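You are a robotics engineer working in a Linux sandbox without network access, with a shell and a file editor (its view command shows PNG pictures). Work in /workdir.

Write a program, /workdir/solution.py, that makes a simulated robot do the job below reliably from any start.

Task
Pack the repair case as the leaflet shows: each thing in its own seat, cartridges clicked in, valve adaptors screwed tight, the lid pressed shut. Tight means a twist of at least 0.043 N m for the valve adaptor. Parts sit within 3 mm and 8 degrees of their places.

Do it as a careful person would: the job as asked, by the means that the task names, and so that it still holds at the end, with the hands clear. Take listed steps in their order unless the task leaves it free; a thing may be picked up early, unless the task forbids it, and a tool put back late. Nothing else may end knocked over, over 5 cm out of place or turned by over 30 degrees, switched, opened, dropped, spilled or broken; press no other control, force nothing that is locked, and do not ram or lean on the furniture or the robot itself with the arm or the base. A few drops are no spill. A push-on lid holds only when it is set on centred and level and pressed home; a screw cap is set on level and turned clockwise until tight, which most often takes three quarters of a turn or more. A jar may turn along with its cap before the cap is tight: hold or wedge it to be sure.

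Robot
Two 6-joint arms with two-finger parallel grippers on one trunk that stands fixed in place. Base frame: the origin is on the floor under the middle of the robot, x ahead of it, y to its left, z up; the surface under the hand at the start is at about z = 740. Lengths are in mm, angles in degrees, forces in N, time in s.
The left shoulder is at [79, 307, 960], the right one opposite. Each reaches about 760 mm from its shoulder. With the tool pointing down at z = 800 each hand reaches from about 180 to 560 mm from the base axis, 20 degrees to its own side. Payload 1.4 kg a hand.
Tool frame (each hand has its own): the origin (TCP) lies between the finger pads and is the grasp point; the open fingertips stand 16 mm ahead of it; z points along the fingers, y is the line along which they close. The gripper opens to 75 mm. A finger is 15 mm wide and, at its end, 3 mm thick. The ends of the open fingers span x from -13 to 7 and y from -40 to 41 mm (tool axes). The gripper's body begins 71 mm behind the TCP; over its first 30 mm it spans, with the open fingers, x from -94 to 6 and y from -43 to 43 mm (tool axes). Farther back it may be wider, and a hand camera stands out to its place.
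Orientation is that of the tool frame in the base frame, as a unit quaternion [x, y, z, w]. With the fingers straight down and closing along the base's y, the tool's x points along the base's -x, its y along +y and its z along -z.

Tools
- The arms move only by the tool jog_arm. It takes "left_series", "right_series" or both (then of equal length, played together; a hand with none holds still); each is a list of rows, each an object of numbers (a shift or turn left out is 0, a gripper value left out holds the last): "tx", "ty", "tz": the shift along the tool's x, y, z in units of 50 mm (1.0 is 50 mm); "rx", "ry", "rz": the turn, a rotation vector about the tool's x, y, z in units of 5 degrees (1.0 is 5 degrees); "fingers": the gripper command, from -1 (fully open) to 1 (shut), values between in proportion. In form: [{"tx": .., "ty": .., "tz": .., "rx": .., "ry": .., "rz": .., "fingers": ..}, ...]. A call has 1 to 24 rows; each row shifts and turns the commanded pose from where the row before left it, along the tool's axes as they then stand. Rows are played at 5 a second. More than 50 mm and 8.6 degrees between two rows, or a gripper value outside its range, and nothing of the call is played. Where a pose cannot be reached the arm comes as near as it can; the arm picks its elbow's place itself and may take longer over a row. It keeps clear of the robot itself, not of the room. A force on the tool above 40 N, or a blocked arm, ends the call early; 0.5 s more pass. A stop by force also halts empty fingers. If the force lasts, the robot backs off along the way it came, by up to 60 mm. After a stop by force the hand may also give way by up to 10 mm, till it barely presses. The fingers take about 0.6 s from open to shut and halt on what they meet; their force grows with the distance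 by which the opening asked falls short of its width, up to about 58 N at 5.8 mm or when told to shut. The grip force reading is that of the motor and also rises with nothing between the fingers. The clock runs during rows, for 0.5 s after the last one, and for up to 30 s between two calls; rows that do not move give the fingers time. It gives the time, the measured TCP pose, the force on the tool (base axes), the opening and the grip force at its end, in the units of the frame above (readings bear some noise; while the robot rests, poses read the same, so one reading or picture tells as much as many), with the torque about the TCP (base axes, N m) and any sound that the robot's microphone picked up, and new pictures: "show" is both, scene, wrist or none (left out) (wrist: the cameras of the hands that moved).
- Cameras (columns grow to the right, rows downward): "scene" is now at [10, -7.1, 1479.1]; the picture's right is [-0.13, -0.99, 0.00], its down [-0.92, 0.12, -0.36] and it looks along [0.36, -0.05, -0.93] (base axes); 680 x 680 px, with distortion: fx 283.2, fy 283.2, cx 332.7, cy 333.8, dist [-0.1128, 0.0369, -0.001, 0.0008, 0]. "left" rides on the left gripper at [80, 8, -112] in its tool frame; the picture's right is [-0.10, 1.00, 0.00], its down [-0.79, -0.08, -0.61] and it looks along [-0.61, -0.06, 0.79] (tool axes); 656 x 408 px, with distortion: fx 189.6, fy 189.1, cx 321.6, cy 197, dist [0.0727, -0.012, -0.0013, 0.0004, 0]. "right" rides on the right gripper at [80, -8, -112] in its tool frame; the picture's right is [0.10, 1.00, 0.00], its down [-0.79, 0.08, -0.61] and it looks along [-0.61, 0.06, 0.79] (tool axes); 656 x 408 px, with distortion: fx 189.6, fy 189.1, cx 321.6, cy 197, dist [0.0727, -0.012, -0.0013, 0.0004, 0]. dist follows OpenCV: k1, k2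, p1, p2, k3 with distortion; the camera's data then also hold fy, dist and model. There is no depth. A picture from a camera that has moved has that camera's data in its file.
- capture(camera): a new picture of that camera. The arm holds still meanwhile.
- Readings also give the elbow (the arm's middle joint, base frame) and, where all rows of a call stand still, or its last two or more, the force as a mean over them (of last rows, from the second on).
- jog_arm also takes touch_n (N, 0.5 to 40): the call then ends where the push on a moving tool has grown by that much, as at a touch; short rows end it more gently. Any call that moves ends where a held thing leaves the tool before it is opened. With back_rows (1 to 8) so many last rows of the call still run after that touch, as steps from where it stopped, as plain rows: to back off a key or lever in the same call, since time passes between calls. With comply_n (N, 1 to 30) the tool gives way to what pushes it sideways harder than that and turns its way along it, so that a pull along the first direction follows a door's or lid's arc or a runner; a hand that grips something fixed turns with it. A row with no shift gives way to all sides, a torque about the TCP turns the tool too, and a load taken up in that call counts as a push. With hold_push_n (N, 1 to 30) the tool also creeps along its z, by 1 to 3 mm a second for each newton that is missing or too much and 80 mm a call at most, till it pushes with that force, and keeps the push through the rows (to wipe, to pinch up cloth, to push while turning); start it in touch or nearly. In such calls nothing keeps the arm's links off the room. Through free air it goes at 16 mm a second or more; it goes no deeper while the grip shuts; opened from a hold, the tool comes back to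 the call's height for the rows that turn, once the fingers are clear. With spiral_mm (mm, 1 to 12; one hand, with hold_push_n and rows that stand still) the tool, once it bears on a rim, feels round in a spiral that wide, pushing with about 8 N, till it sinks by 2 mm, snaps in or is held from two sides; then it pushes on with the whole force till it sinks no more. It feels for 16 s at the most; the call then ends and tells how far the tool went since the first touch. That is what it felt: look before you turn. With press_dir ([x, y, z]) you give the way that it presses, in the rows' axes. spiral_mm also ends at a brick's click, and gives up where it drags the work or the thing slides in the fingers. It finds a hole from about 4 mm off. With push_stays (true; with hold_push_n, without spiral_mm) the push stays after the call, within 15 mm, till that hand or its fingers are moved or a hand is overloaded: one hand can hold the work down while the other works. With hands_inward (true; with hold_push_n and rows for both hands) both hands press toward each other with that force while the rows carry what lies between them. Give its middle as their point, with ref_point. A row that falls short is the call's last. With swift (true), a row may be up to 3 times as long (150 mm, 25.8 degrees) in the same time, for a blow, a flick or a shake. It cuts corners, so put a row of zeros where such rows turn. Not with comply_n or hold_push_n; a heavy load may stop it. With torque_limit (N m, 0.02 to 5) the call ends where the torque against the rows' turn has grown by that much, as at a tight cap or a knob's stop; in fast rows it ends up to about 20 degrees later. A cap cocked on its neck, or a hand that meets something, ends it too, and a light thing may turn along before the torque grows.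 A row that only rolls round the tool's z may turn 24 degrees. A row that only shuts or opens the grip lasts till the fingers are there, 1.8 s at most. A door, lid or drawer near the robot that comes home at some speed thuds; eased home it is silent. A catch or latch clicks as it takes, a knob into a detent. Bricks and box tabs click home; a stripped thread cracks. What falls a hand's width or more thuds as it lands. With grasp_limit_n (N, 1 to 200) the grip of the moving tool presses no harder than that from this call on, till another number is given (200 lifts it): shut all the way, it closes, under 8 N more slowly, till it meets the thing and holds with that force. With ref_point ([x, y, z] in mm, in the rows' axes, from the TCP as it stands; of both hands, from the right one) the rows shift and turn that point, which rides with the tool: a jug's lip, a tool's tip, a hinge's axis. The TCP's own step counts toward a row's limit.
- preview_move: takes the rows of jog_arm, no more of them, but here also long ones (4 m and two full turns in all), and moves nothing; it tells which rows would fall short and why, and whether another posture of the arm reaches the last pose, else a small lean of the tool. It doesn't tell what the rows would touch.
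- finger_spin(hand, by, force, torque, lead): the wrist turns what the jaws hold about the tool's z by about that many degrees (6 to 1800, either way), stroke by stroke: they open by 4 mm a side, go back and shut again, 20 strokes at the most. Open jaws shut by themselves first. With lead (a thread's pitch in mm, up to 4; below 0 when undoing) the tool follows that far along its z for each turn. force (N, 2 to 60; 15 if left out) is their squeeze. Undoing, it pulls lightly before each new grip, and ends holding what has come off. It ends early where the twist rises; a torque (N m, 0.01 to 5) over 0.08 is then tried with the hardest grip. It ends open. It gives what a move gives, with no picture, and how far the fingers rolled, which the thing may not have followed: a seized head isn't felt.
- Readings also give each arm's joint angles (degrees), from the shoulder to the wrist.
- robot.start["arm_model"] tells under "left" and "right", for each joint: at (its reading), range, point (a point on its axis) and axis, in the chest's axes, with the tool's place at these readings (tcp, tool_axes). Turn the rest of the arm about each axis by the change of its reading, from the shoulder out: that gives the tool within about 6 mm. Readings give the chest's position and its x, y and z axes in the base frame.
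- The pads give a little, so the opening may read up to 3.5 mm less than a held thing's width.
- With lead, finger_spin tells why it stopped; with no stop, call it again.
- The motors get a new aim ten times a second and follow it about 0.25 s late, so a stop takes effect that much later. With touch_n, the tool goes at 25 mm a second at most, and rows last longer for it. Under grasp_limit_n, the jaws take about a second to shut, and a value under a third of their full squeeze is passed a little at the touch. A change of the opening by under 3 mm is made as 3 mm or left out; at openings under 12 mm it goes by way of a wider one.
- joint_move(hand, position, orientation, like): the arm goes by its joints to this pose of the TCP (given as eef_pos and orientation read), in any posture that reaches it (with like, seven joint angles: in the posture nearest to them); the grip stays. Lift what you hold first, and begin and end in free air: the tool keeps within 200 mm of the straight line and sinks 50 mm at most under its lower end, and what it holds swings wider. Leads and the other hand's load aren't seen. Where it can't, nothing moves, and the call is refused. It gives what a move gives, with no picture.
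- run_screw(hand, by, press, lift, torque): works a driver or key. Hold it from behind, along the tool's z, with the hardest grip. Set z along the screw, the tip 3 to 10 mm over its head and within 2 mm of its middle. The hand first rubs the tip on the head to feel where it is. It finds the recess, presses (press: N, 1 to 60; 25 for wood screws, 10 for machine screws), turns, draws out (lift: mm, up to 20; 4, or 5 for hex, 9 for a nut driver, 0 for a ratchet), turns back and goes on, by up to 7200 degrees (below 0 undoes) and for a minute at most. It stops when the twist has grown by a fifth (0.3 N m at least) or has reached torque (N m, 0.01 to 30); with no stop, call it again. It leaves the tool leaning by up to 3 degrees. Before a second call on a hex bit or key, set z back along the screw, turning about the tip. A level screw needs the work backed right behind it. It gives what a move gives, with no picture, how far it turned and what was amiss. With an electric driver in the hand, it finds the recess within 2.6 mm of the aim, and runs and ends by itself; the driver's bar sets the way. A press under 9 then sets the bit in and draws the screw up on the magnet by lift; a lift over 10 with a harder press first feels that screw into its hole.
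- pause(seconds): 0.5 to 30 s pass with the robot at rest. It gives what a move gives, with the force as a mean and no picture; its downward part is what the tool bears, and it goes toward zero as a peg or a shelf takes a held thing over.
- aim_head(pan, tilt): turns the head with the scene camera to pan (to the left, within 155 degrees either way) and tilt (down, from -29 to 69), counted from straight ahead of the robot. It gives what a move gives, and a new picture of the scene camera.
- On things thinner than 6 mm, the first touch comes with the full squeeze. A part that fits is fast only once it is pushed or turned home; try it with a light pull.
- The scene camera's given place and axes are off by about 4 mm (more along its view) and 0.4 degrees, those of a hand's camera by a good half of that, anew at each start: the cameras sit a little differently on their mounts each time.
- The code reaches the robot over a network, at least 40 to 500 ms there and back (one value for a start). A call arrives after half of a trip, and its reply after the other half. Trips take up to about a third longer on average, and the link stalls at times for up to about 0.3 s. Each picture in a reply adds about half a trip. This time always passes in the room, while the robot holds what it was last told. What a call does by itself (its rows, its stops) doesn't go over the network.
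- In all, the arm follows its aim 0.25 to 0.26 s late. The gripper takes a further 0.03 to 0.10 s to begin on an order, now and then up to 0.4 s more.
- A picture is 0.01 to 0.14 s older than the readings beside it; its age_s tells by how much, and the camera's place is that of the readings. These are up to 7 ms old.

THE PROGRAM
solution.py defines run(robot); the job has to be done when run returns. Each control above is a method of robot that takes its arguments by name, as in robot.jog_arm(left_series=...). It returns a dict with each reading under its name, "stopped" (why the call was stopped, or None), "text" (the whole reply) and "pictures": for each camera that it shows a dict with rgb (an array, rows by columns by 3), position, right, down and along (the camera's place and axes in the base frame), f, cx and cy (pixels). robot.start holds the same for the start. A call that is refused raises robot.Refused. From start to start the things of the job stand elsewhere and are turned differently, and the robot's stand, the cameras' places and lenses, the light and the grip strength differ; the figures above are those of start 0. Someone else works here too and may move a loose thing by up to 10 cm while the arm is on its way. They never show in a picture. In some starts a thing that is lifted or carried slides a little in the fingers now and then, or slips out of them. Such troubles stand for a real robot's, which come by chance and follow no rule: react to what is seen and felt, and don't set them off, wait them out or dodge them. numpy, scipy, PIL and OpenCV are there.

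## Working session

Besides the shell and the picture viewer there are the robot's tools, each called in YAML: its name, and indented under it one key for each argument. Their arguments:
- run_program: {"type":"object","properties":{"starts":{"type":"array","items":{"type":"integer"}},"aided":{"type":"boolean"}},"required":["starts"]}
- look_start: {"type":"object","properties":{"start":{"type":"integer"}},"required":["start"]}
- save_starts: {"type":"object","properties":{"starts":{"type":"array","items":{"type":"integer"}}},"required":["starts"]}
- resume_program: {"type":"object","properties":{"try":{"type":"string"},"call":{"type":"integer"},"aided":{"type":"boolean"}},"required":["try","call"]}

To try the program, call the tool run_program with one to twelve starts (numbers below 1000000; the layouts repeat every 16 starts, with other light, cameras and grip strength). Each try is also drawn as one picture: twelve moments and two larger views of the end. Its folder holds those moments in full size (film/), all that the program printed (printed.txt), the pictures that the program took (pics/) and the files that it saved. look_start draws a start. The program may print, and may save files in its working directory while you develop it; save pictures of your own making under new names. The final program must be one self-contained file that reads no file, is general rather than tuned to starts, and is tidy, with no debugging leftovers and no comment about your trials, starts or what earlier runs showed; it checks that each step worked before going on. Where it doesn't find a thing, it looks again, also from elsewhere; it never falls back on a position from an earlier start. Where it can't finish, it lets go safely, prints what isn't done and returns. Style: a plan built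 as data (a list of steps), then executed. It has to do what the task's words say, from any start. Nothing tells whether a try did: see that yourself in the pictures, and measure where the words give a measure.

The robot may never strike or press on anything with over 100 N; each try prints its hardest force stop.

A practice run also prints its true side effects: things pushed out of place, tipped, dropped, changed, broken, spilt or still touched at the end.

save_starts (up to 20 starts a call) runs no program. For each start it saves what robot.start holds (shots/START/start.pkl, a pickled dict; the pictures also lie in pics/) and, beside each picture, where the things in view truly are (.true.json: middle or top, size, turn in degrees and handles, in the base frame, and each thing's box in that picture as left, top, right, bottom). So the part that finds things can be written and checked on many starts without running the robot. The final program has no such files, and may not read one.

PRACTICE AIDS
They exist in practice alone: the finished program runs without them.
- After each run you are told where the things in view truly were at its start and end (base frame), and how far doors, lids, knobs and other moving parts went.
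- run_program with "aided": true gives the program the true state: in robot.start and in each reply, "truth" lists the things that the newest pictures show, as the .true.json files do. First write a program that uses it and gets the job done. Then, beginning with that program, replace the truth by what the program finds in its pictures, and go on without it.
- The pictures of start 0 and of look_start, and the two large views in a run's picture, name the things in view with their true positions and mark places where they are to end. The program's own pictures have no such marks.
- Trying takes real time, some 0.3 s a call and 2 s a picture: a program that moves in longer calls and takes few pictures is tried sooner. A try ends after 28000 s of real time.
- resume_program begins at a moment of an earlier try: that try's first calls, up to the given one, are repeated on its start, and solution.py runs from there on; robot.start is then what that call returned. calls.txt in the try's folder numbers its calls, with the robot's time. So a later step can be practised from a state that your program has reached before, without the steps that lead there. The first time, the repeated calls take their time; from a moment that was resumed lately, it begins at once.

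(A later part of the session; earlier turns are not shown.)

```bash
cd /workdir && cat src/n_plan.py
```

```text
# ---------------------------------------------------------------- the job

ATTEMPTS = 6
PRESSES = (12, 20, 27, 33, 38)


class Packer:
    """The steps of the job, each of which may be begun again after a trouble."""

    def __init__(self, robot):
        self.hands = Hands(robot)
        self.bench, self.arms = self.hands.bench, self.hands.arms
        self.shunned, self.last_grasp = [], None

    def look_round(self):
        picture = self.hands.head_picture()
        self.bench.survey(picture)
        doubtful = self.bench.update(picture)
        self.hands.calibrate()
        self.hands.seek(doubtful)

    def bring_case_near(self):
        bench, goal = self.bench, place_for_case(self.bench)
        way = np.vstack([carry(between(bench.case, goal, share), CASE_SPOTS * [1.05, 1.08, 1]) for share in np.linspace(0.2, 1, 5)])
        mark("goal", change=to_six(inverse(bench.case) @ goal)[[0, 1, 5]], place=goal[:2, 3])
        for _ in range(4):
            if norm(to_six(inverse(bench.case) @ goal) * [1, 1, 1, 1, 1, 2.5]) < 18:
                return
            self.clear(way, None, goal)
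            self.hands.drag_case(*plan_drag(self.arms, bench, goal))
        raise Trouble("the case does not come near")

    def clear(self, points, spared, case):
        """Move the things aside that are in the way of some points."""
        for _ in range(12):
            things = [thing for thing in self.bench.in_the_way(points) if thing is not spared]
            if not things:
                return
            moves = [(self.plan(thing, case @ thing.kind.seats[0], kept_free=points), thing) for thing in things]
            move, thing = min(moves, key=lambda each: each[0].cost if each[0] else np.inf)
            if move is None:
                self.draw_near(thing, spared)
            else:
                self.make(move, thing)
        raise Trouble("things stay in the way")

    def plan(self, thing, place, kept_free=(), terrain=None):
        """A thing's next move toward a place, or aside if some points are to be kept free."""
        bench = self.bench
        terrain = terrain or bench.terrain(thing)
        seating = seating_costs(self.arms, thing.kind, place, Terrain(bench.fixtures, []) if len(kept_free) else terrain)
        seating = np.minimum(seating, 40) if len(kept_free) else seating
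        rests = bench.free_rests(thing, terrain, place[:3, 3], kept_free)
        return plan_move(self.arms, thing, place, seating, terrain, rests, self.shunned, aside=len(kept_free) > 0 or thing.astray)

    def make(self, move, thing):
        """Make a move. Tells whether the thing is now held, ready for its seat."""
        mark("plan", kind=thing.kind.name, cost=move.cost, side=move.arm.side, direct=move.leave is None, tilt=lean_of(move.take @ DOWN))
        self.last_grasp = move.arm, move.take
        if thing.astray:
            self.hands.pick_out(move.arm, thing, move.take)
            self.hands.set_down(move.arm, move.leave, move.rest)
            self.hands.take_stock()
        elif self.hands.take(move.arm, thing, move.take, finely=move.leave is None) and move.leave is not None:
            self.hands.set_down(move.arm, move.leave, move.rest)
        return move.arm.load is not None

    def draw_near(self, thing, spared=None):
        """Slide a thing that no hand can take toward where one can. Others are moved for it, unless it is itself moved for one."""
        pulls = [pull for pull in (plan_pull(arm, self.bench, thing, np.inf if spared else 4.5) for arm in self.arms) if pull]
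        if not pulls:
            raise Trouble(f"the {thing.kind.name} is out of reach")
        pull = min(pulls, key=lambda each: each.cost)
        mark("pull", kind=thing.kind.name, cost=pull.cost, side=pull.arm.side, tilt=lean_of(pull.tool @ DOWN), way=pull.way[:2], elbow=pull.arm.solve(pull.tool)[2])
        self.clear(pull.sweep(thing), thing, self.bench.case)
        if self.hands.draw_in(pull, thing):
            self.hands.take_stock()

    def make_way(self, thing, place):
        """Deal with what keeps a thing from its seat: the case's place, its neighbours or its own place."""
        bench = self.bench
        bare = bench.terrain(*bench.loose())
        if np.isinf(seating_costs(self.arms, thing.kind, place, bare)).all():
            return self.bring_case_near()
        move = self.plan(thing, place, terrain=bare)
        points = carry(move.take, np.vstack([BODY_SPOTS, finger_spots(thing.kind.width + 12)])) if move else ()
        if move and any(other is not thing for other in bench.in_the_way(points)):
            return self.clear(points, thing, bench.case)
        return self.draw_near(thing)

    def fetch(self, kind, seat):
        """Get a thing of a kind into a hand, held as its seat asks. Returns the arm."""
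        bench = self.bench
        for _ in range(12):
            if not bench.loose(kind):
                raise Trouble(f"the {kind.name} does not show")
            moves = [(self.plan(thing, bench.case @ seat), thing) for thing in bench.loose(kind)]
            move, thing = min(moves, key=lambda each: each[0].cost if each[0] else 1000 + reaches(each[1].centre).min())
            if move is None:
                self.make_way(thing, bench.case @ seat)
            elif self.make(move, thing):
                return move.arm
        raise Trouble(f"the {kind.name} does not come to hand")

    def packed(self, kind, seat):
        return next((thing for thing in self.bench.packed() if thing.kind is kind and norm((thing.seat - seat)[:2, 3]) < 1), None)

    def lay(self, name, number, presses=()):
        kind = KINDS[name]
        if not self.packed(kind, kind.seats[number]):
            arm = self.fetch(kind, kind.seats[number])
            self.hands.insert(arm, kind.seats[number], presses)
            thing = self.hands.let_go(arm)
            if not presses:
                self.hands.check_packed(arm, thing)

    def click_in(self, name, number):
        self.lay(name, number, PRESSES)

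    def screw_on(self, name, number):
        kind, seat = KINDS[name], KINDS[name].seats[number]
        if not self.packed(kind, seat):
            self.hands.insert(self.fetch(kind, seat), seat)
        self.hands.screw_tight(self.packed(kind, seat))

    def stand_clear(self):
        self.hands.head_picture()

    def let_go_safely(self):
        """Put what a hand holds back where it lay, and open the hands."""
        for arm in self.arms:
            load = arm.load
            if load and load.thing.seat is None and arm.opening > 0.6 * load.opening:
                try:
                    self.hands.set_down(arm, load.origin @ load.grasp, load.origin)
                except Trouble as trouble:
                    print(f"While putting back the {load.thing.kind.name}: {trouble}")
            arm.load = None
            if not arm.parked:
                self.hands.draw_back(arm)

    def recover(self, step):
        """Free the hands, and see anew where things are."""
        self.shunned += [self.last_grasp] * bool(self.last_grasp)
        self.let_go_safely()
        for arm in self.arms:
            arm.local_frames.clear()
        if step.action is not Packer.look_round:
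            self.hands.take_stock()

    def carry_out(self, step):
        """Do a step, beginning again after each trouble. Tells whether it got done."""
        self.shunned, self.last_grasp = [], None
        mark("begin", kind=step.text)
        for attempt in range(ATTEMPTS):
            try:
                if attempt:
                    self.recover(step)
                step.action(self, *step.arguments)
                return True
            except Trouble as trouble:
                mark("trouble", why=str(trouble))
                print(f"{step.text}: {trouble}")
        return False


@dataclass
class Step:
    text: str
    action: object
    arguments: tuple = ()


def steps_for(verb, action, *names):
    """One step for each seat of the named kinds."""
    return [Step(f"{verb} {name}" + f" {number + 1}" * (len(KINDS[name].seats) > 1), action, (name, number))
            for name in names for number in range(len(KINDS[name].seats))]


PLAN = [
    Step("look round", Packer.look_round),
    Step("bring the case near", Packer.bring_case_near),
    *steps_for("lay in", Packer.lay, "green lever", "yellow lever", "blue lever"),
    *steps_for("click in", Packer.click_in, "cartridge"),
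    *steps_for("lay in", Packer.lay, "spoke key", "patch tin", "rim tape", "brake pad"),
    *steps_for("screw on", Packer.screw_on, "valve adaptor"),
    *steps_for("stand in", Packer.lay, "lamp cell", "inflator head", "chalk", "glue pot"),
    *steps_for("press on", Packer.click_in, "lid"),
    Step("stand clear", Packer.stand_clear),
]


def run(robot):
    packer = Packer(robot)
    for number, step in enumerate(PLAN):
        if not packer.carry_out(step):
            packer.let_go_safely()
            print("Not done: " + ", ".join(left.text for left in PLAN[number:]))
            return
    print("The case is packed and shut.")
```

```bash
cd /workdir && cat src/m_hands.py
```

```text
# ---------------------------------------------------------------- taking and placing

FINE = (1.6, 1.0, 0.7)
LOOKOUTS = [(x, y) for x, ys in ((200, (120, 400, -400, -120)), (420, (-150, -450, 450, 150))) for y in ys]
SEARCH = [(0, 0), (0, 0), (0.9, 0), (-0.9, 0), (0, 0.9), (0, -0.9), (1.8, 0), (-1.8, 0)]
LID_OVERSHOOT = 14.0
LENGTHWISE_DOWN, CROSSWISE_DOWN = [(share / 4, 1) for share in range(4, -1, -1)], [(0, share / 10) for share in range(9, -1, -1)]
CASE_FRICTION = 2.4
THREAD_PITCH, TIGHT_TWIST, FEWEST_TURNS, USUAL_TURNS, MOST_TURNS = 0.6, 0.06, 2.5, 5, 11


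def meeting_point(sightings, height, height_spread, size):
    """The point that agrees best with some lines of sight, each from an eye to a measured point, and with a height."""
    normal = np.diag([0, 0, height_spread ** -2])
    pull = normal @ [0, 0, height]
    for (eye, point), spread in zip(sightings[::-1], (0.4, 1.0)):
        along = np.outer(point - eye, point - eye) / norm(point - eye) ** 2
        weight = (np.eye(3) - along) / spread ** 2 + along / (220 / size) ** 2
        normal, pull = normal + weight, pull + weight @ point
    return np.linalg.solve(normal, pull)


@dataclass
class Load:
    """A thing in the fingers: the tool's pose in its frame, where it lay, where and how the hand's camera last
    measured it, and the seat that has caught it once a snap is heard."""
    thing: Thing
    grasp: np.ndarray
    opening: float
    origin: np.ndarray
    measured_at: np.ndarray = None
    measured_grasp: np.ndarray = None
    imprint: Imprint = None
    score: float = 0.0
    catch: np.ndarray = None

    @property
    def foot(self):
        return inverse(self.grasp)[:3, 3]

    def pose(self, tool):
        return tool @ inverse(self.grasp)

    def spot(self, corner):
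        """A corner of its underside, in the tool's frame."""
        return carry(inverse(self.grasp), corner * self.thing.kind.size / 2)


class Hands:
    """Moves of the two arms over the bench."""

    def __init__(self, robot):
        self.robot, self.bench = robot, Bench()
        self.arms = [Arm(robot, side) for side in SIGNS]

    def travel(self, arm, goal, pace=28.0):
        """Go up, across and down to a tool pose, with the other arm out of the way."""
        for other in self.arms:
            if other is not arm and not other.parked and not np.allclose(goal, parking(arm.side)):
                self.park(other)
        if not arm.in_step:
            arm.lift(np.clip(BENCH_Z + 110 - arm.tool[2, 3], 0, 45))
            arm.regain_step()
        arm.parked = False
        arm.recall_frame(goal[:3, 3])
        spots, load = [BODY_SPOTS, finger_spots(arm.opening)[::4]], arm.load
        if load:
            spots.append(carry(inverse(load.grasp), spots_on(load.thing.kind.bulk, 8)))
        joints = route(arm, goal, np.vstack(spots), self.bench.terrain(load and load.thing))
        if joints is None:
            raise Trouble("there is no free way for the arm")
        self.check(arm, arm.follow(paced(arm.side, joints, pace)))

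    def check(self, arm, played=True):
        if arm.load and arm.opening < 0.6 * arm.load.opening:
            raise Trouble(f"the {arm.load.thing.kind.name} has left the fingers")
        if not played and (arm.load is None or arm.load.thing.seat is None):
            raise Trouble("the arm was stopped")

    def park(self, arm):
        if not arm.parked:
            self.travel(arm, parking(arm.side), 40)
            arm.parked = True

    def head_picture(self):
        """The bench from the head, with both arms out of the way."""
        for arm in self.arms:
            self.park(arm)
        picture = Picture(self.robot.aim_head(pan=0, tilt=60)["pictures"]["scene"])
        return picture.without([part.moved(arm.tool) for arm in self.arms for part in (PALM, fingers_mesh(arm.opening))], 7)

    def seek(self, finds):
        """Look for missing things with the hands' cameras: at doubtful finds, along the near edge where the head does not
        see, over the bench, and in the case."""
        bench = self.bench
        for place in [find.thing.centre[:2] for find in finds] + LOOKOUTS:
            arm = self.arms[int(place[1] < 0)]
            for tool in viewpoints(arm, np.array([*place, BENCH_Z]), bench.terrain(), 1) if bench.missing() else []:
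                arm.open_to(0)
                self.travel(arm, tool, 40)
                finds += bench.search(arm.look(), bench.loose()).things(bench.missing(), place, 220)
                mark("seek", side=arm.side, camera=arm.tool @ arm.mount, tool=arm.tool, finds=[(find.thing.kind.name, round(find.likeness, 2), find.thing.centre.round().tolist()) for find in finds])
                bench.adopt(finds, SURE)
        for arm in self.arms:
            for tool in viewpoints(arm, bench.case[:3, 3], bench.terrain(), 1) if set(bench.missing()) - {LID} else []:
                self.travel(arm, tool, 40)
                picture = self.sight_case(arm)
                search = CaseSearch(picture, bench.backdrop(picture), bench.case)
                finds += [find for find in map(search.stray, set(bench.missing()) - {LID}) if find.likeness > 0.6]
                mark("strays", side=arm.side, camera=picture.camera, tool=arm.tool, finds=[(find.thing.kind.name, round(find.likeness, 2), find.thing.centre.round().tolist()) for find in finds])
        bench.adopt(finds)

    def take_stock(self):
        """See anew where the case and the things are."""
        picture = self.head_picture()
        self.bench.follow_case(picture)
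        self.seek(self.bench.update(picture))

    def calibrate(self):
        """Look at the empty case from many postures, to learn how the arms and their cameras truly stand."""
        def view_of_case(arm):
            picture = arm.look()
            start = slide(picture, paint_case, picture.view_of(bench.case), 3, 45)
            return match(picture, paint_case, start, [30, 30, 30, 5, 5, 5], (4, 3, 2, *FINE))

        bench, sightings, mounts = self.bench, [], {arm: arm.mount for arm in self.arms}
        for arm in self.arms:
            for number, tool in enumerate(viewpoints(arm, bench.case[:3, 3], bench.terrain(), 6)):
                self.travel(arm, tool, 40)
                if number == 0:
                    mounts[arm] = arm.mount = find_mount(arm)
                    posture, sways = arm.joints, []
                    for way in (1, -1, 1):
                        arm.follow(posture - np.outer([1, 2, 2, 2, 1, 0], way * (USUAL_PLAY > 0)))
                        view = view_of_case(arm).view
                        sways.append((arm.readings + arm.offsets, way, view))
                    arm.play = fit_play(arm, sways)
                    arm.slack = -arm.play / 2
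                    mark("play", play=arm.play * 10, sways=sways)
                found = view_of_case(arm)
                if found.score > 0.5:
                    sightings.append((arm, arm.joints - arm.offsets, found.view))
                    fit_arms(self.arms, sightings, mounts, bench.case)

    def sight_case(self, arm):
        """Measure the case in a hand's picture; it also shows how high and level the hand truly is."""
        bench, picture = self.bench, arm.look()
        if arm.load:
            arm.load.thing.pose = arm.load.pose(arm.tool)
        clear, paint, view = picture.without(bench.meshes(*bench.packed()), 3), bench.painter(), picture.view_of(bench.case)
        found = match(clear, paint, view, [8, 8, 4, 0.7, 0.7, 3], (6, 4, 2.5, 1.6))
        for reach in (30, 80):
            if found.score < 0.4:
                wide = match(clear, paint, slide(clear, paint, view, 4, reach), [30, 30, 10, 3, 3, 10], (6, 4, 3, 2.5, 1.6))
                found = wide if wide.score > found.score + 0.03 else found
        rough = found
        if found.score < 0.25:
            raise Trouble("the case is not where it was")
        if not (arm.load and arm.load.thing.kind is LID):
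            found = match(picture.without(bench.meshes(), 3), paint_case, found.view, [2, 2, 3, 1, 1, 1], FINE)
        focus = shift(*np.clip(carry(inverse(bench.case), arm.tool[:3, 3])[:2], np.negative(CASE_HALF), CASE_HALF))
        mark("case", score=found.score, rough=rough.score * 10, change=to_six(inverse(focus) @ inverse(view) @ found.view @ focus),
             refined=to_six(inverse(focus) @ inverse(rough.view) @ found.view @ focus)[:3])
        seen = picture.camera @ found.view
        level = shift(*(seen @ focus)[:2, 3], BENCH_Z) @ turn_z(yaw_of(seen)) @ inverse(focus)
        arm.correct(level @ inverse(seen))
        picture.camera = arm.tool @ arm.mount
        bench.move_case(level)
        return picture

    def sight_load(self, arm):
        """Measure, over the bare bench, where the held thing sits in the fingers. At first its height in them is known by touch."""
        load, whole = arm.load, arm.look()
        kind, picture = load.thing.kind, whole.without(self.bench.meshes(load.thing), 0)
        guess, across = load.pose(arm.tool), turn_z(yaw_of(arm.tool, 1) - 90)[:3, :3]
        spread = [2, 0.7, 1.5 if load.imprint else 0.12, 0.05, 0.05, 0.01 if kind.spins == ROUND else 0.5]
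        found, score = measured(picture, kind.mesh, guess, spread, FINE, across)
        mark("load", side=arm.side, kind=kind.name, guess=guess, found=found, score=score, camera=picture.camera, tool=arm.tool)
        if load.imprint and (score < load.score - 0.1 or norm((found - guess)[:3, 3]) > 4):
            raise Trouble(f"the {kind.name} has slipped in the fingers")
        load.thing.pose = found if score > 0.3 else guess
        load.grasp = load.measured_grasp = inverse(load.thing.pose) @ arm.tool
        load.measured_at, load.imprint, load.score = arm.tool, Imprint(whole, load.thing.mesh), score

    def sight_thing(self, arm, thing, widely):
        """The line of sight to a thing on the bench, whose pose is brought up to date. Widely, it may lie any way nearby."""
        def fit(guess):
            spread = [15, 15, 8, 0.05, 0.05, 0.01 if guess.round else 12]
            return measured(picture, kind.mesh, guess.pose, spread, (2.5, *FINE), reach=40 if widely and guess is thing else 8)

        def merit(each):
            place, score = each
            neck = filled(picture, NECK.moved(place)) if kind is CARTRIDGE else 0
            return score + 0.3 * neck - norm((carry(place, kind.centre) - thing.centre)[:2]) / 400

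        kind, picture, guesses = thing.kind, arm.look().without(self.bench.meshes(thing), 0), [thing]
        if widely:
            guesses += [find.thing for find in self.bench.search(picture).things([kind], thing.centre, 90)]
            guesses += [guess.turned(180) for guess in guesses if not guess.round and len(kind.spins) != 2]
        fits = list(map(fit, guesses))
        found, score = max(fits, key=merit)
        mark("thing", side=arm.side, kind=kind.name, guess=thing.pose, found=found, score=score, camera=picture.camera, tool=arm.tool, scores=[round(f[1], 2) for f in fits])
        if score < (0.45 if widely else 0.25):
            self.bench.disprove(thing)
            raise Trouble(f"the {kind.name} is not where it was")
        sighting = picture.camera[:3, 3], carry(found, kind.centre)
        height = BENCH_Z + carry(kind.rests()[int(lean_of(found) > 45)], kind.centre)[2]
        centre = meeting_point([sighting], height, 2.5, kind.span)
        thing.pose = shift(*(centre - sighting[1])[:2], height - sighting[1][2]) @ found
        return sighting

    def take(self, arm, thing, tool, finely):
        """Look at a thing, feel for the bench beside it, and close the fingers on it: finely at the height that its seat
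        asks for, else down at the bench. Tells whether it was where it was thought."""
        kind, grasp, before = thing.kind, inverse(thing.pose) @ tool, thing.pose
        terrain, width, low = self.bench.terrain(thing), float(kind.width_for(grasp)), grounded(tool, kind.width, kind.ledge)
        opening = next((width + more for more in (30, 22, 16) if terrain.room(carry(low, finger_spots(width + more + 8)), True) > -1),
                       width + 12)
        arm.open_to(opening)
        self.travel(arm, shift(z=HOVER) @ low)
        sightings = [self.sight_thing(arm, thing, True)]
        spin = min(turn_z(np.array(kind.spins)), key=lambda spin: norm(to_six(inverse(before) @ thing.pose @ spin)[3:]))
        thing.pose = thing.pose @ spin
        change = to_six(inverse(before) @ thing.pose)
        if norm(change[:3]) > 25 or norm(change[3:]) > 12:
            return False
        self.check(arm, arm.glide(arm.raised(grounded(thing.pose @ grasp, opening, kind.ledge), 11), 5))
        if not arm.touch_down(PINCH, arm.tip_height - kind.ledge):
            raise Trouble("the fingers did not find the bench")
        rise = np.array([0, 0, kind.ledge - arm.tip_height])
        if norm(rise) > 14:
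            raise Trouble("the fingers came down on something")
        arm.correct(pose(rise))
        sightings = [(eye + rise, point + rise) for eye, point in sightings]
        thing.pose = pose(meeting_point(sightings, thing.centre[2], 0.4, kind.span) - thing.centre) @ thing.pose
        mark("touch", rise=rise[2], side=arm.side, elbow=arm.joints[2], lean=lean_of(arm.tool @ DOWN), finely=finely)
        sightings.append(self.sight_thing(arm, thing, False))
        centre = meeting_point(sightings, thing.centre[2], 0.4, kind.span)
        arm.correct(shift(z=thing.centre[2] - centre[2]))
        thing.pose = shift(*(centre - thing.centre)[:2]) @ thing.pose
        tool = thing.pose @ grasp if finely else grounded(thing.pose @ grasp, opening, kind.ledge)
        if finely:
            arm.trim(PINCH, carry(tool, PINCH), yaw_of(tool, 1), aside=0.7, high=1.3)
            self.check(arm, arm.in_step and norm(carry(arm.tool, PINCH) - carry(tool, PINCH)) < 5)
            if kind.ribbed:
                width = 8.0
                arm.open_to(12.5)
                arm.touch_down(PINCH, 2.5)
                arm.correct(shift(z=np.clip(LEVER_TOP - arm.tip_height, -3, 3)))
        elif norm((carry(arm.tool, PINCH) - carry(tool, PINCH))[:2]) > 2.5:
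            arm.sink(PINCH, -10)
            arm.trim(PINCH, carry(tool, PINCH), yaw_of(tool, 1), aside=1.5)
            arm.touch_down(PINCH, arm.tip_height - kind.ledge)
        arm.shut(kind.grip)
        self.hold(arm, thing, width)
        if finely:
            self.sight_load(arm)
        return True

    def pick_out(self, arm, thing, tool):
        """Look closely at a thing that lies loose in the case, and pinch it as low as its neighbours allow."""
        bench, kind, grasp = self.bench, thing.kind, inverse(thing.pose) @ tool
        width = float(kind.width_for(grasp))
        arm.open_to(width + 12)
        self.travel(arm, shift(z=HOVER) @ tool)
        picture = self.sight_case(arm)
        found, score = measured(picture, kind.mesh, thing.pose, [8, 8, 3, 0.05, 0.05, 0.01 if thing.round else 12], (2.5, *FINE),
< truncated lines 268-346 >
...m.raised(target @ load.grasp, 10), 2.5))
            elif arm.trim(load.foot, target[:3, 3], heading, max(0.4, kind.margin / 3)) < 1.2 + 0.65 * kind.margin:
                return True
        raise Trouble(f"the {kind.name} cannot be brought over its seat")

    def way_in(self, arm, seat):
        """The seat, turned as suits the arm best, and the corner of it that a long thing enters first."""
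        load, kind, terrain = arm.load, arm.load.thing.kind, self.bench.terrain(arm.load.thing)
        place, spins = self.bench.case @ seat, turn_z(np.array(kind.spins))
        cost = seat_costs(arm, kind, place, load.grasp, terrain, leeway=2.5)
        if kind is ADAPTOR:
            cost -= np.minimum(stroke_steps(arm, place @ spins @ load.grasp, terrain), 10) / 2
        if np.isinf(cost).all():
            raise Trouble(f"the {kind.name} cannot get to its seat as it is held")
        seat = seat @ spins[cost.argmin()]
        corners = np.array([[1, 1, 0], [1, -1, 0], [-1, 1, 0], [-1, -1, 0]]) * any(kind.lean)
        tools = self.bench.case @ seat @ np.array([leaning(kind, corner, *kind.lean) for corner in corners]) @ load.grasp
        turn, joints = (self.bench.case @ seat)[:3, :3], arm.solve(tools)
        rises = [arm.wrist_turns(angles, load.spot(corner), turn @ corner)[1] for angles, corner in zip(joints, corners)]
        cramped = 20 * (corners @ seat[0, :3] > 0) if kind is LID else 6 * np.abs(np.add(rises, 0.1))
        return seat, corners[np.argmin(np.minimum(strain(arm, tools, terrain), 50) + cramped)]

    def lay_down(self, arm, seat, corner, leans, push):
        """Take the held thing through some leans about its low corner, which stays where it is and is pushed as given."""
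        load, kind = arm.load, arm.load.thing.kind
        place = shift(*carry(arm.tool, load.spot(corner))[:2], BENCH_Z + seat[2, 3]) @ turn_z(yaw_of(load.pose(arm.tool)))
        tools = place @ pose(-corner * kind.size / 2) @ np.array([leaning(kind, corner, *np.multiply(lean, kind.lean)) for lean in leans])
        self.check(arm, arm.follow(arm.solve(tools @ load.grasp), firmly=leans[-1] == (0, 0), bearing=(load.foot, push)))

    def slide_in(self, arm, seat, corner):
        """Stand the lid's low corner in the case, slide it to the end wall and then to the long wall, laying it down after each."""
        load, ways = arm.load, (self.bench.case @ seat)[:3, :2].T * corner[:2, None]
        self.check(arm, arm.sink(load.spot(corner), self.gaps(arm).min() + 5, firmly=True))
        mark("stood", gaps=[self.gaps(arm).min(), self.gaps(arm).max()], past=(carry(inverse(self.bench.case @ seat), carry(arm.tool, load.spot(corner))) * corner - LID.size / 2)[:2], corner=corner[:2])
        for way, leans in zip(ways, (LENGTHWISE_DOWN, CROSSWISE_DOWN)):
            self.check(arm, arm.glide(pose(way * (LID.margin + LID_OVERSHOOT)) @ arm.tool, 2.5, bearing=(load.foot, [0, 0, -3])))
            mark("slid", gaps=[self.gaps(arm).min(), self.gaps(arm).max()], past=(carry(inverse(self.bench.case @ seat), carry(arm.tool, load.spot(corner))) * corner - LID.size / 2)[:2],
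                 off=to_six(inverse(self.bench.case @ seat) @ load.pose(arm.tool))[3:])
            self.lay_down(arm, seat, corner, leans, way - [0, 0, 4])
            mark("laid", gaps=[self.gaps(arm).min(), self.gaps(arm).max()], past=(carry(inverse(self.bench.case @ seat), carry(arm.tool, load.spot(corner))) * corner - LID.size / 2)[:2],
                 off=to_six(inverse(self.bench.case @ seat) @ load.pose(arm.tool))[3:])

    def lean_in(self, arm, seat, corner):
        """Dip the held thing's low corner into its seat, shove it against the two walls there, and lay the thing down from there."""
        load, kind = arm.load, arm.load.thing.kind
        spot, turn = load.spot(corner), (self.bench.case @ seat)[:3, :3]
        rise = arm.wrist_turns(arm.joints, spot, (kind.margin + 0.5) * turn @ corner)[1]
        dip = np.clip(0.7 * kind.rim + rise, 0.55 * kind.rim, 0.8 * kind.rim)
        self.check(arm, arm.sink(spot, self.gaps(arm).min() + dip))
        arm.trim(spot, carry(arm.tool, spot) - [0, 0, self.gaps(arm).min() + dip], aside=4, high=kind.rim / 5, tries=3)
        before, depth = carry(arm.tool, spot), -self.gaps(arm).min()
        self.check(arm, arm.shove(spot, (kind.margin + 4) * turn @ corner))
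        mark("shoved", depth=depth, went=(carry(arm.tool, spot) - before) @ turn * (corner + [0, 0, 1]),
             past=(carry(inverse(self.bench.case @ seat), carry(arm.tool, spot)) * corner - kind.size / 2)[:2], corner=corner[:2])
        self.lay_down(arm, seat, corner, LENGTHWISE_DOWN + CROSSWISE_DOWN, 0.8 * turn @ corner - [0, 0, 3])

    def insert(self, arm, seat, presses=()):
        """Bring the held thing over its seat by the hand's camera and lower it in, then press harder and harder till it snaps."""
        bench, load, kind = self.bench, arm.load, arm.load.thing.kind
        corner, refusals = None, 0
        for offset in SEARCH:
            arriving = corner is None
            if arriving:
                seat, corner = self.way_in(arm, seat)
            entry = shift(z=kind.rim) @ seat @ shift(*offset)
            if corner.any():
                entry = entry @ pose(-kind.margin * corner - [0, 0, 1]) @ turn_z(75 * sum(offset) / kind.size[0]) @ leaning(kind, corner, *kind.lean)
            if arriving:
                self.travel(arm, arm.raised(bench.case @ entry @ load.grasp, 30 if kind is LID else 15))
            if self.line_up(arm, entry):
                load.catch = seat if presses else None
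                if corner.any():
                    (self.slide_in if kind is LID else self.lean_in)(arm, seat, corner)
                else:
                    first = min(kind.rim, 4.5)
                    self.check(arm, arm.sink(load.foot, self.gaps(arm).min() + first, kind.rim - first + 1, firmly=True))
                if load.thing.seat is not None:
                    return
                picture = self.sight_case(arm)
                unmoved, gaps = self.still_held(arm, picture, 1), self.gaps(arm)
                mark("sunk", elbow=arm.joints[2], lean=lean_of(arm.tool @ DOWN), gaps=[gaps.min(), gaps.max()], off=to_six(inverse(bench.case @ seat) @ load.pose(arm.tool)))
                entered = gaps.mean() < -1.5 if kind is LID else gaps.max() < -0.6 * kind.rim and (unmoved or kind.grip > 20)
                for force in presses if entered else ():
                    if load.thing.seat is None:
                        arm.press(PINCH, force)
                if entered and not presses:
                    load.thing.seat = seat
                    arm.deepen(-0.4 * np.clip(gaps.mean() + kind.rim + 0.3, -2.5, 2.5) * (kind is not ADAPTOR))
                if load.thing.seat is not None:
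                    return
                refusals += entered + 2 * (gaps.min() > 4)
                if unmoved and not entered and abs(gaps.min()) < 3.5 and not corner.any():
                    ray = load.thing.centre - picture.camera[:3, 3]
                    load.grasp = inverse(pose(-gaps.min() * ray / ray[2]) @ load.pose(arm.tool)) @ arm.tool
                arm.sink(load.foot, min(self.gaps(arm).min(), 0) - (18 if corner.any() else 11))
                if refusals > 2:
                    break
                if unmoved and arm.in_step:
                    continue
            self.travel(arm, load.measured_at)
            self.sight_load(arm)
            corner = None
        raise Trouble(f"the {kind.name} does not go into its seat")

    def check_packed(self, arm, thing):
        """See, from two heights if need be, that a thing that was let go sits in its seat."""
        for _ in range(2):
            picture = self.sight_case(arm).without(self.bench.meshes(thing), 0)
            found, score = measured(picture, thing.kind.mesh, thing.pose, [3, 3, 3, 0.05, 0.05, 0.01], FINE,
                                    backdrop=self.bench.backdrop(picture, *self.bench.things))
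            mark("packed", side=arm.side, kind=thing.kind.name, camera=picture.camera, tool=arm.tool, case=self.bench.case, found=found, score=score, off=(inverse(thing.pose) @ found)[:3, 3])
            ray = thing.centre - picture.camera[:3, 3]
            if score > 0.28 and norm(np.cross((found - thing.pose)[:3, 3], ray)) < 2.8 * norm(ray):
                return
            self.travel(arm, shift(z=30) @ arm.tool)
        self.bench.things.remove(thing)
        raise Trouble(f"the {thing.kind.name} does not sit in its seat")

    def close_on_case(self, arm, grasp, opening, force):
        """Close the fingers on something that is fast to the case, at a tool pose in the case's frame."""
        arm.open_to(opening)
        self.travel(arm, shift(z=24) @ self.bench.case @ grasp, 34)
        for _ in range(3):
            self.sight_case(arm)
            goal = carry(self.bench.case @ grasp, PINCH)
            if norm((carry(arm.tool, PINCH) - goal)[:2]) < 4.5:
                break
            self.check(arm, arm.glide(shift(z=22) @ self.bench.case @ grasp))
        self.check(arm, arm.glide(self.bench.case @ grasp, 3))
        arm.trim(PINCH, goal, aside=2.2, high=1.8, tries=3)
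        arm.shut(force)
        mark("closed", opening=arm.opening, off=carry(arm.tool, PINCH) - goal)

    def draw_back(self, arm, height=HOVER):
        """Open the fingers a little and lift them clear."""
        arm.open_to(arm.opening + 9)
        arm.lift(height, 3)

    def drag_case(self, arm, grasp, goal):
        """Pinch the case's wall and slide the case to a goal."""
        bench = self.bench
        self.close_on_case(arm, grasp, 15, 45)
        if not 0.3 < arm.opening < 6:
            raise Trouble("the fingers missed the case's wall")
        for legs in range(math.ceil(norm((goal - bench.case)[:3, 3]) / 80), 0, -1):
            end = between(bench.case, goal, 1 / legs)
            way = (end - bench.case)[:3, 3]
            self.check(arm, arm.glide(end @ grasp, 6, bearing=(inverse(grasp)[:3, 3], CASE_FRICTION * way / (norm(way) + 3))))
            heading = turn_z(yaw_of(arm.tool @ inverse(grasp)))
            bench.move_case(shift(*carry(arm.tool, PINCH)[:2], BENCH_Z) @ heading @ shift(*-carry(grasp, PINCH)[:2]))
            mark("dragged", short=to_six(inverse(bench.case) @ end)[[0, 1, 5]])
            self.sight_case(arm)
        self.draw_back(arm)

    def draw_in(self, pull, thing):
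        """Set a fingertip on a thing and slide it along. Tells whether it was where it was thought."""
        arm, before = pull.arm, thing.centre
        arm.open_to(pull.opening)
        self.travel(arm, pose(-0.25 * (pull.tool[:3, 2] * [100, 100, 0] - [0, 0, 160])) @ pull.tool)
        sightings = [self.sight_thing(arm, thing, True)]
        if norm(thing.centre - before) > 35:
            return False
        for height in (16, 9):
            self.check(arm, arm.glide(arm.raised(pose(thing.centre - before) @ pull.tool, height)))
            sightings.append(self.sight_thing(arm, thing, False))
            centre = meeting_point(sightings, thing.centre[2], 6, thing.kind.span)
            rise = np.array([0, 0, thing.centre[2] - centre[2]])
            arm.correct(pose(rise))
            sightings = [(eye + rise, point + rise) for eye, point in sightings]
            thing.pose = pose(centre + rise - thing.centre) @ thing.pose
            mark("pin", rise=rise[2], joints=arm.joints)
        goal = carry(pose(thing.centre - before) @ pull.tool, pull.tip)
        arm.trim(pull.tip, goal, aside=1.5)
        arm.touch_down(pull.tip, carry(arm.tool, pull.tip)[2] - goal[2])
        mark("rest", off=carry(arm.tool, pull.tip) - goal, side=arm.side, kind=thing.kind.name, camera=arm.look().camera, found=thing.pose, score=1)
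        start = arm.tool
        for share in np.linspace(0, 1, 1 + round(norm(pull.way) / 43))[1:]:
            self.check(arm, arm.in_step and arm.glide(pose(share * pull.way) @ start, 4, bearing=(pull.tip, [0, 0, -5])))
            if arm.tip_height < thing.kind.size.min() / 2:
                break
        thing.pose = pose(share * pull.way) @ thing.pose
        mark("pulled", share=share, off=carry(arm.tool, pull.tip) - goal - share * pull.way, side=arm.side, kind=thing.kind.name, camera=arm.look().camera, found=thing.pose, score=1)
        arm.lift(HOVER)
        return True

    def twist(self, arm, thing, angle):
        """Turn the held adaptor clockwise. Tells whether the twist has grown to that of a tight one."""
        spot, before = carry(inverse(arm.tool), thing.pose[:3, 3]) * [1, 0, 1], yaw_of(arm.tool)
        axis, angles = pose(carry(arm.tool, spot)), np.linspace(0, angle, 1 + math.ceil(angle / 6))[1:]
        tools = shift(z=-THREAD_PITCH * angles / 360) @ axis @ turn_z(-angles) @ inverse(axis) @ arm.tool
        played = arm.follow(arm.solve(tools), bearing=(spot, [0, 0, -1.5]), torque_limit=TIGHT_TWIST)
        thing.turns += ((before - yaw_of(arm.tool) + 30) % 360 - 30) / 360
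        mark("twist", turns=thing.turns, stopped=str(arm.reply["stopped"])[:45], tips=arm.tip_height, moment=arm.reply[arm.side + "_moment"][2] * 100)
        return not played and "torque grew" in str(arm.reply["stopped"])

    def screw_tight(self, thing):
        """Turn an adaptor on its stud, stroke by stroke, till its twist has grown at two strokes running."""
        spins, stops = turn_z(np.array(ROUND)), 0
        while stops < (2 if thing.turns > USUAL_TURNS else 4):
            terrain, holder = self.bench.terrain(thing), next((arm for arm in self.arms if arm.load), None)
            if holder:
                axis = pose(thing.centre)
                arm, holder.load = holder, None
                arm.relax()
                steps = stroke_steps(arm, axis @ spins @ inverse(axis) @ arm.tool, terrain)[0]
            else:
                tips = ADAPTOR.tips - THREAD_PITCH * thing.turns
                grasps = thing.seat @ shift(z=tips + 15) @ spins @ DOWN @ shift(-PINCH[0])
                runs = np.array([stroke_steps(arm, self.bench.case @ grasps, terrain) for arm in self.arms])
                which, start = np.unravel_index(runs.argmax(), runs.shape)
                arm, steps = self.arms[which], runs.max()
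                if steps < 2:
                    raise Trouble("no hand has room to turn the valve adaptor")
                self.close_on_case(arm, grasps[start], ADAPTOR.width + 9, 25)
            if not 0.7 * ADAPTOR.width < arm.opening < ADAPTOR.width + 2:
                self.draw_back(arm)
                self.check_packed(arm, thing)
                raise Trouble("the fingers missed the valve adaptor on its stud")
            stops = (stops + 1) * (steps > 0 and self.twist(arm, thing, steps * ROUND[1]))
            self.draw_back(arm, 14)
            if thing.turns > MOST_TURNS:
                raise Trouble("the valve adaptor does not get tight")
        if thing.turns < FEWEST_TURNS:
            raise Trouble("the valve adaptor jams on its stud")
```

```bash
cd /workdir && sed -n 262,350p src/m_hands.py
```

```text
        bench, kind, grasp = self.bench, thing.kind, inverse(thing.pose) @ tool
        width = float(kind.width_for(grasp))
        arm.open_to(width + 12)
        self.travel(arm, shift(z=HOVER) @ tool)
        picture = self.sight_case(arm)
        found, score = measured(picture, kind.mesh, thing.pose, [8, 8, 3, 0.05, 0.05, 0.01 if thing.round else 12], (2.5, *FINE),
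                                reach=12, backdrop=bench.backdrop(picture))
        mark("thing", side=arm.side, kind=kind.name, guess=thing.pose, found=found, score=score, camera=picture.camera, tool=arm.tool)
        thing.pose, thing.astray = found if score > 0.35 else thing.pose, False
        tool = skimming(thing.pose @ grasp, width + 12, bench.terrain(thing))
        self.close_on_case(arm, inverse(bench.case) @ tool, width + 12, kind.grip)
        bench.disproved += [thing] * bool(score < 0.35)
        self.hold(arm, thing, width)

    def hold(self, arm, thing, width):
        """Note that the fingers have drawn a thing to their middle and squared it, and lift it."""
        kind, heading, pinch = thing.kind, yaw_of(arm.tool, 1), carry(arm.tool, PINCH)
        mark("shut", opening=arm.opening, off=(inverse(thing.pose) @ arm.tool @ pose(PINCH))[:2, 3], tips=arm.tip_height)
        if not 0.4 * width < arm.opening < width + 3:
            arm.open_to(kind.width + 20)
            raise Trouble(f"the fingers missed the {kind.name}")
        if kind.spins != ROUND or lean_of(thing.pose) > 45:
            heading -= wrapped(heading - yaw_of(thing.pose, 1), 90)
        squaring = cv2.Rodrigues(np.cross(turn_z(heading)[:3, 0], arm.tool[:3, 1]))[0]
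        squared = pose(pinch, squaring) @ pose(-pinch) @ thing.pose
        aside = carry(inverse(arm.tool) @ squared, kind.centre)[1]
        arm.load, thing.seat = Load(thing, inverse(squared) @ arm.tool @ shift(y=aside), arm.opening, thing.pose), None
        self.check(arm, arm.sink(PINCH, -9) and arm.lift(23))

    def let_go(self, arm, more=8.0):
        thing = arm.load.thing
        thing.pose = arm.load.pose(arm.tool) if thing.seat is None else self.bench.case @ thing.seat
        arm.open_to(arm.opening + more)
        arm.load = None
        arm.lift(HOVER, 2.5)
        return thing

    def set_down(self, arm, tool, rest):
        """Stand the held thing on the bench, from a tool pose that leaves it resting as given."""
        load, thing = arm.load, arm.load.thing
        held = np.vstack([carry(inverse(load.grasp), thing.kind.outline), finger_spots(arm.opening)])
        tool = shift(z=-lowest(tool, held)) @ tool
        self.travel(arm, arm.raised(tool, 18))
        arm.touch_down(load.foot, lowest(arm.tool, held))
        self.check(arm)
        arm.correct(shift(z=-lowest(arm.tool, held)))
        self.let_go(arm, 18)
        lying = lean_of(rest) > 45
        turn = 0.0 if thing.kind.spins == ROUND and not lying else wrapped(yaw_of(thing.pose, 2 * lying) - yaw_of(rest, 2 * lying))
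        centre = carry(rest, thing.kind.centre)
        thing.pose = shift(*thing.centre[:2]) @ turn_z(turn) @ shift(*-centre[:2]) @ rest

    def gaps(self, arm):
        """How high the corners of the held thing's underside are over the rim of its seat."""
        kind = arm.load.thing.kind
        return carry(arm.load.pose(arm.tool), kind.underside)[:, 2] - BENCH_Z - kind.seats[0][2, 3] - kind.rim

    def still_held(self, arm, picture, leeway):
        """Whether the held thing sits in the fingers as it was measured. The lid sags in them, so its handle is measured anew."""
        load = arm.load
        mark("held", side=arm.side, kind=load.thing.kind.name, found=load.pose(arm.tool), camera=picture.camera, case=self.bench.case,
             likeness=load.imprint.likeness(picture))
        if load.thing.kind is not LID:
            return load.imprint.fits(picture, leeway)
        guess = arm.tool @ inverse(load.measured_grasp)
        found, score = measured(picture, LID.mesh, guess, [3, 0.05, 3.5, 0.02, 0.02, 0.02], (2.5, *FINE), guess[:3, :3])
        mark("lid", score=score * 100, change=to_six(inverse(guess) @ found)[[0, 2, 4]])
        load.grasp = inverse(found) @ arm.tool
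        return score > 0.6

    def line_up(self, arm, entry):
        """Bring the held thing to where the shoulder alone takes it to a pose in the case. Tells whether it has stayed in the fingers as it was."""
        load, kind = arm.load, arm.load.thing.kind
        for _ in range(8):
            if not self.still_held(arm, self.sight_case(arm), int(kind.margin > 0)):
                return False
            target = self.bench.case @ entry
            heading = None if kind.spins == ROUND else yaw_of(target @ load.grasp, 1)
            change = arm.change_to(load.foot, target[:3, 3], heading)
            landing = inverse(target) @ load.pose(arm.tool_at(arm.joints + change))
            uneven = np.abs(landing[2, :2]) @ kind.size[:2] > (10 if kind is LID else 2.5) or lean_of(landing) > 3
            rough = uneven or not 1.5 < self.gaps(arm).min() < 20 or np.abs(change[3:5]).max() > 2.5
            mark("over", gap=self.gaps(arm).min(), change=change * [1, 1, 1, 4.2, 2.9, 1], lean=lean_of(landing), rough=rough)
            if rough:
                self.check(arm, arm.glide(arm.raised(target @ load.grasp, 10), 2.5))
            elif arm.trim(load.foot, target[:3, 3], heading, max(0.4, kind.margin / 3)) < 1.2 + 0.65 * kind.margin:
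                return True
        raise Trouble(f"the {kind.name} cannot be brought over its seat")
```

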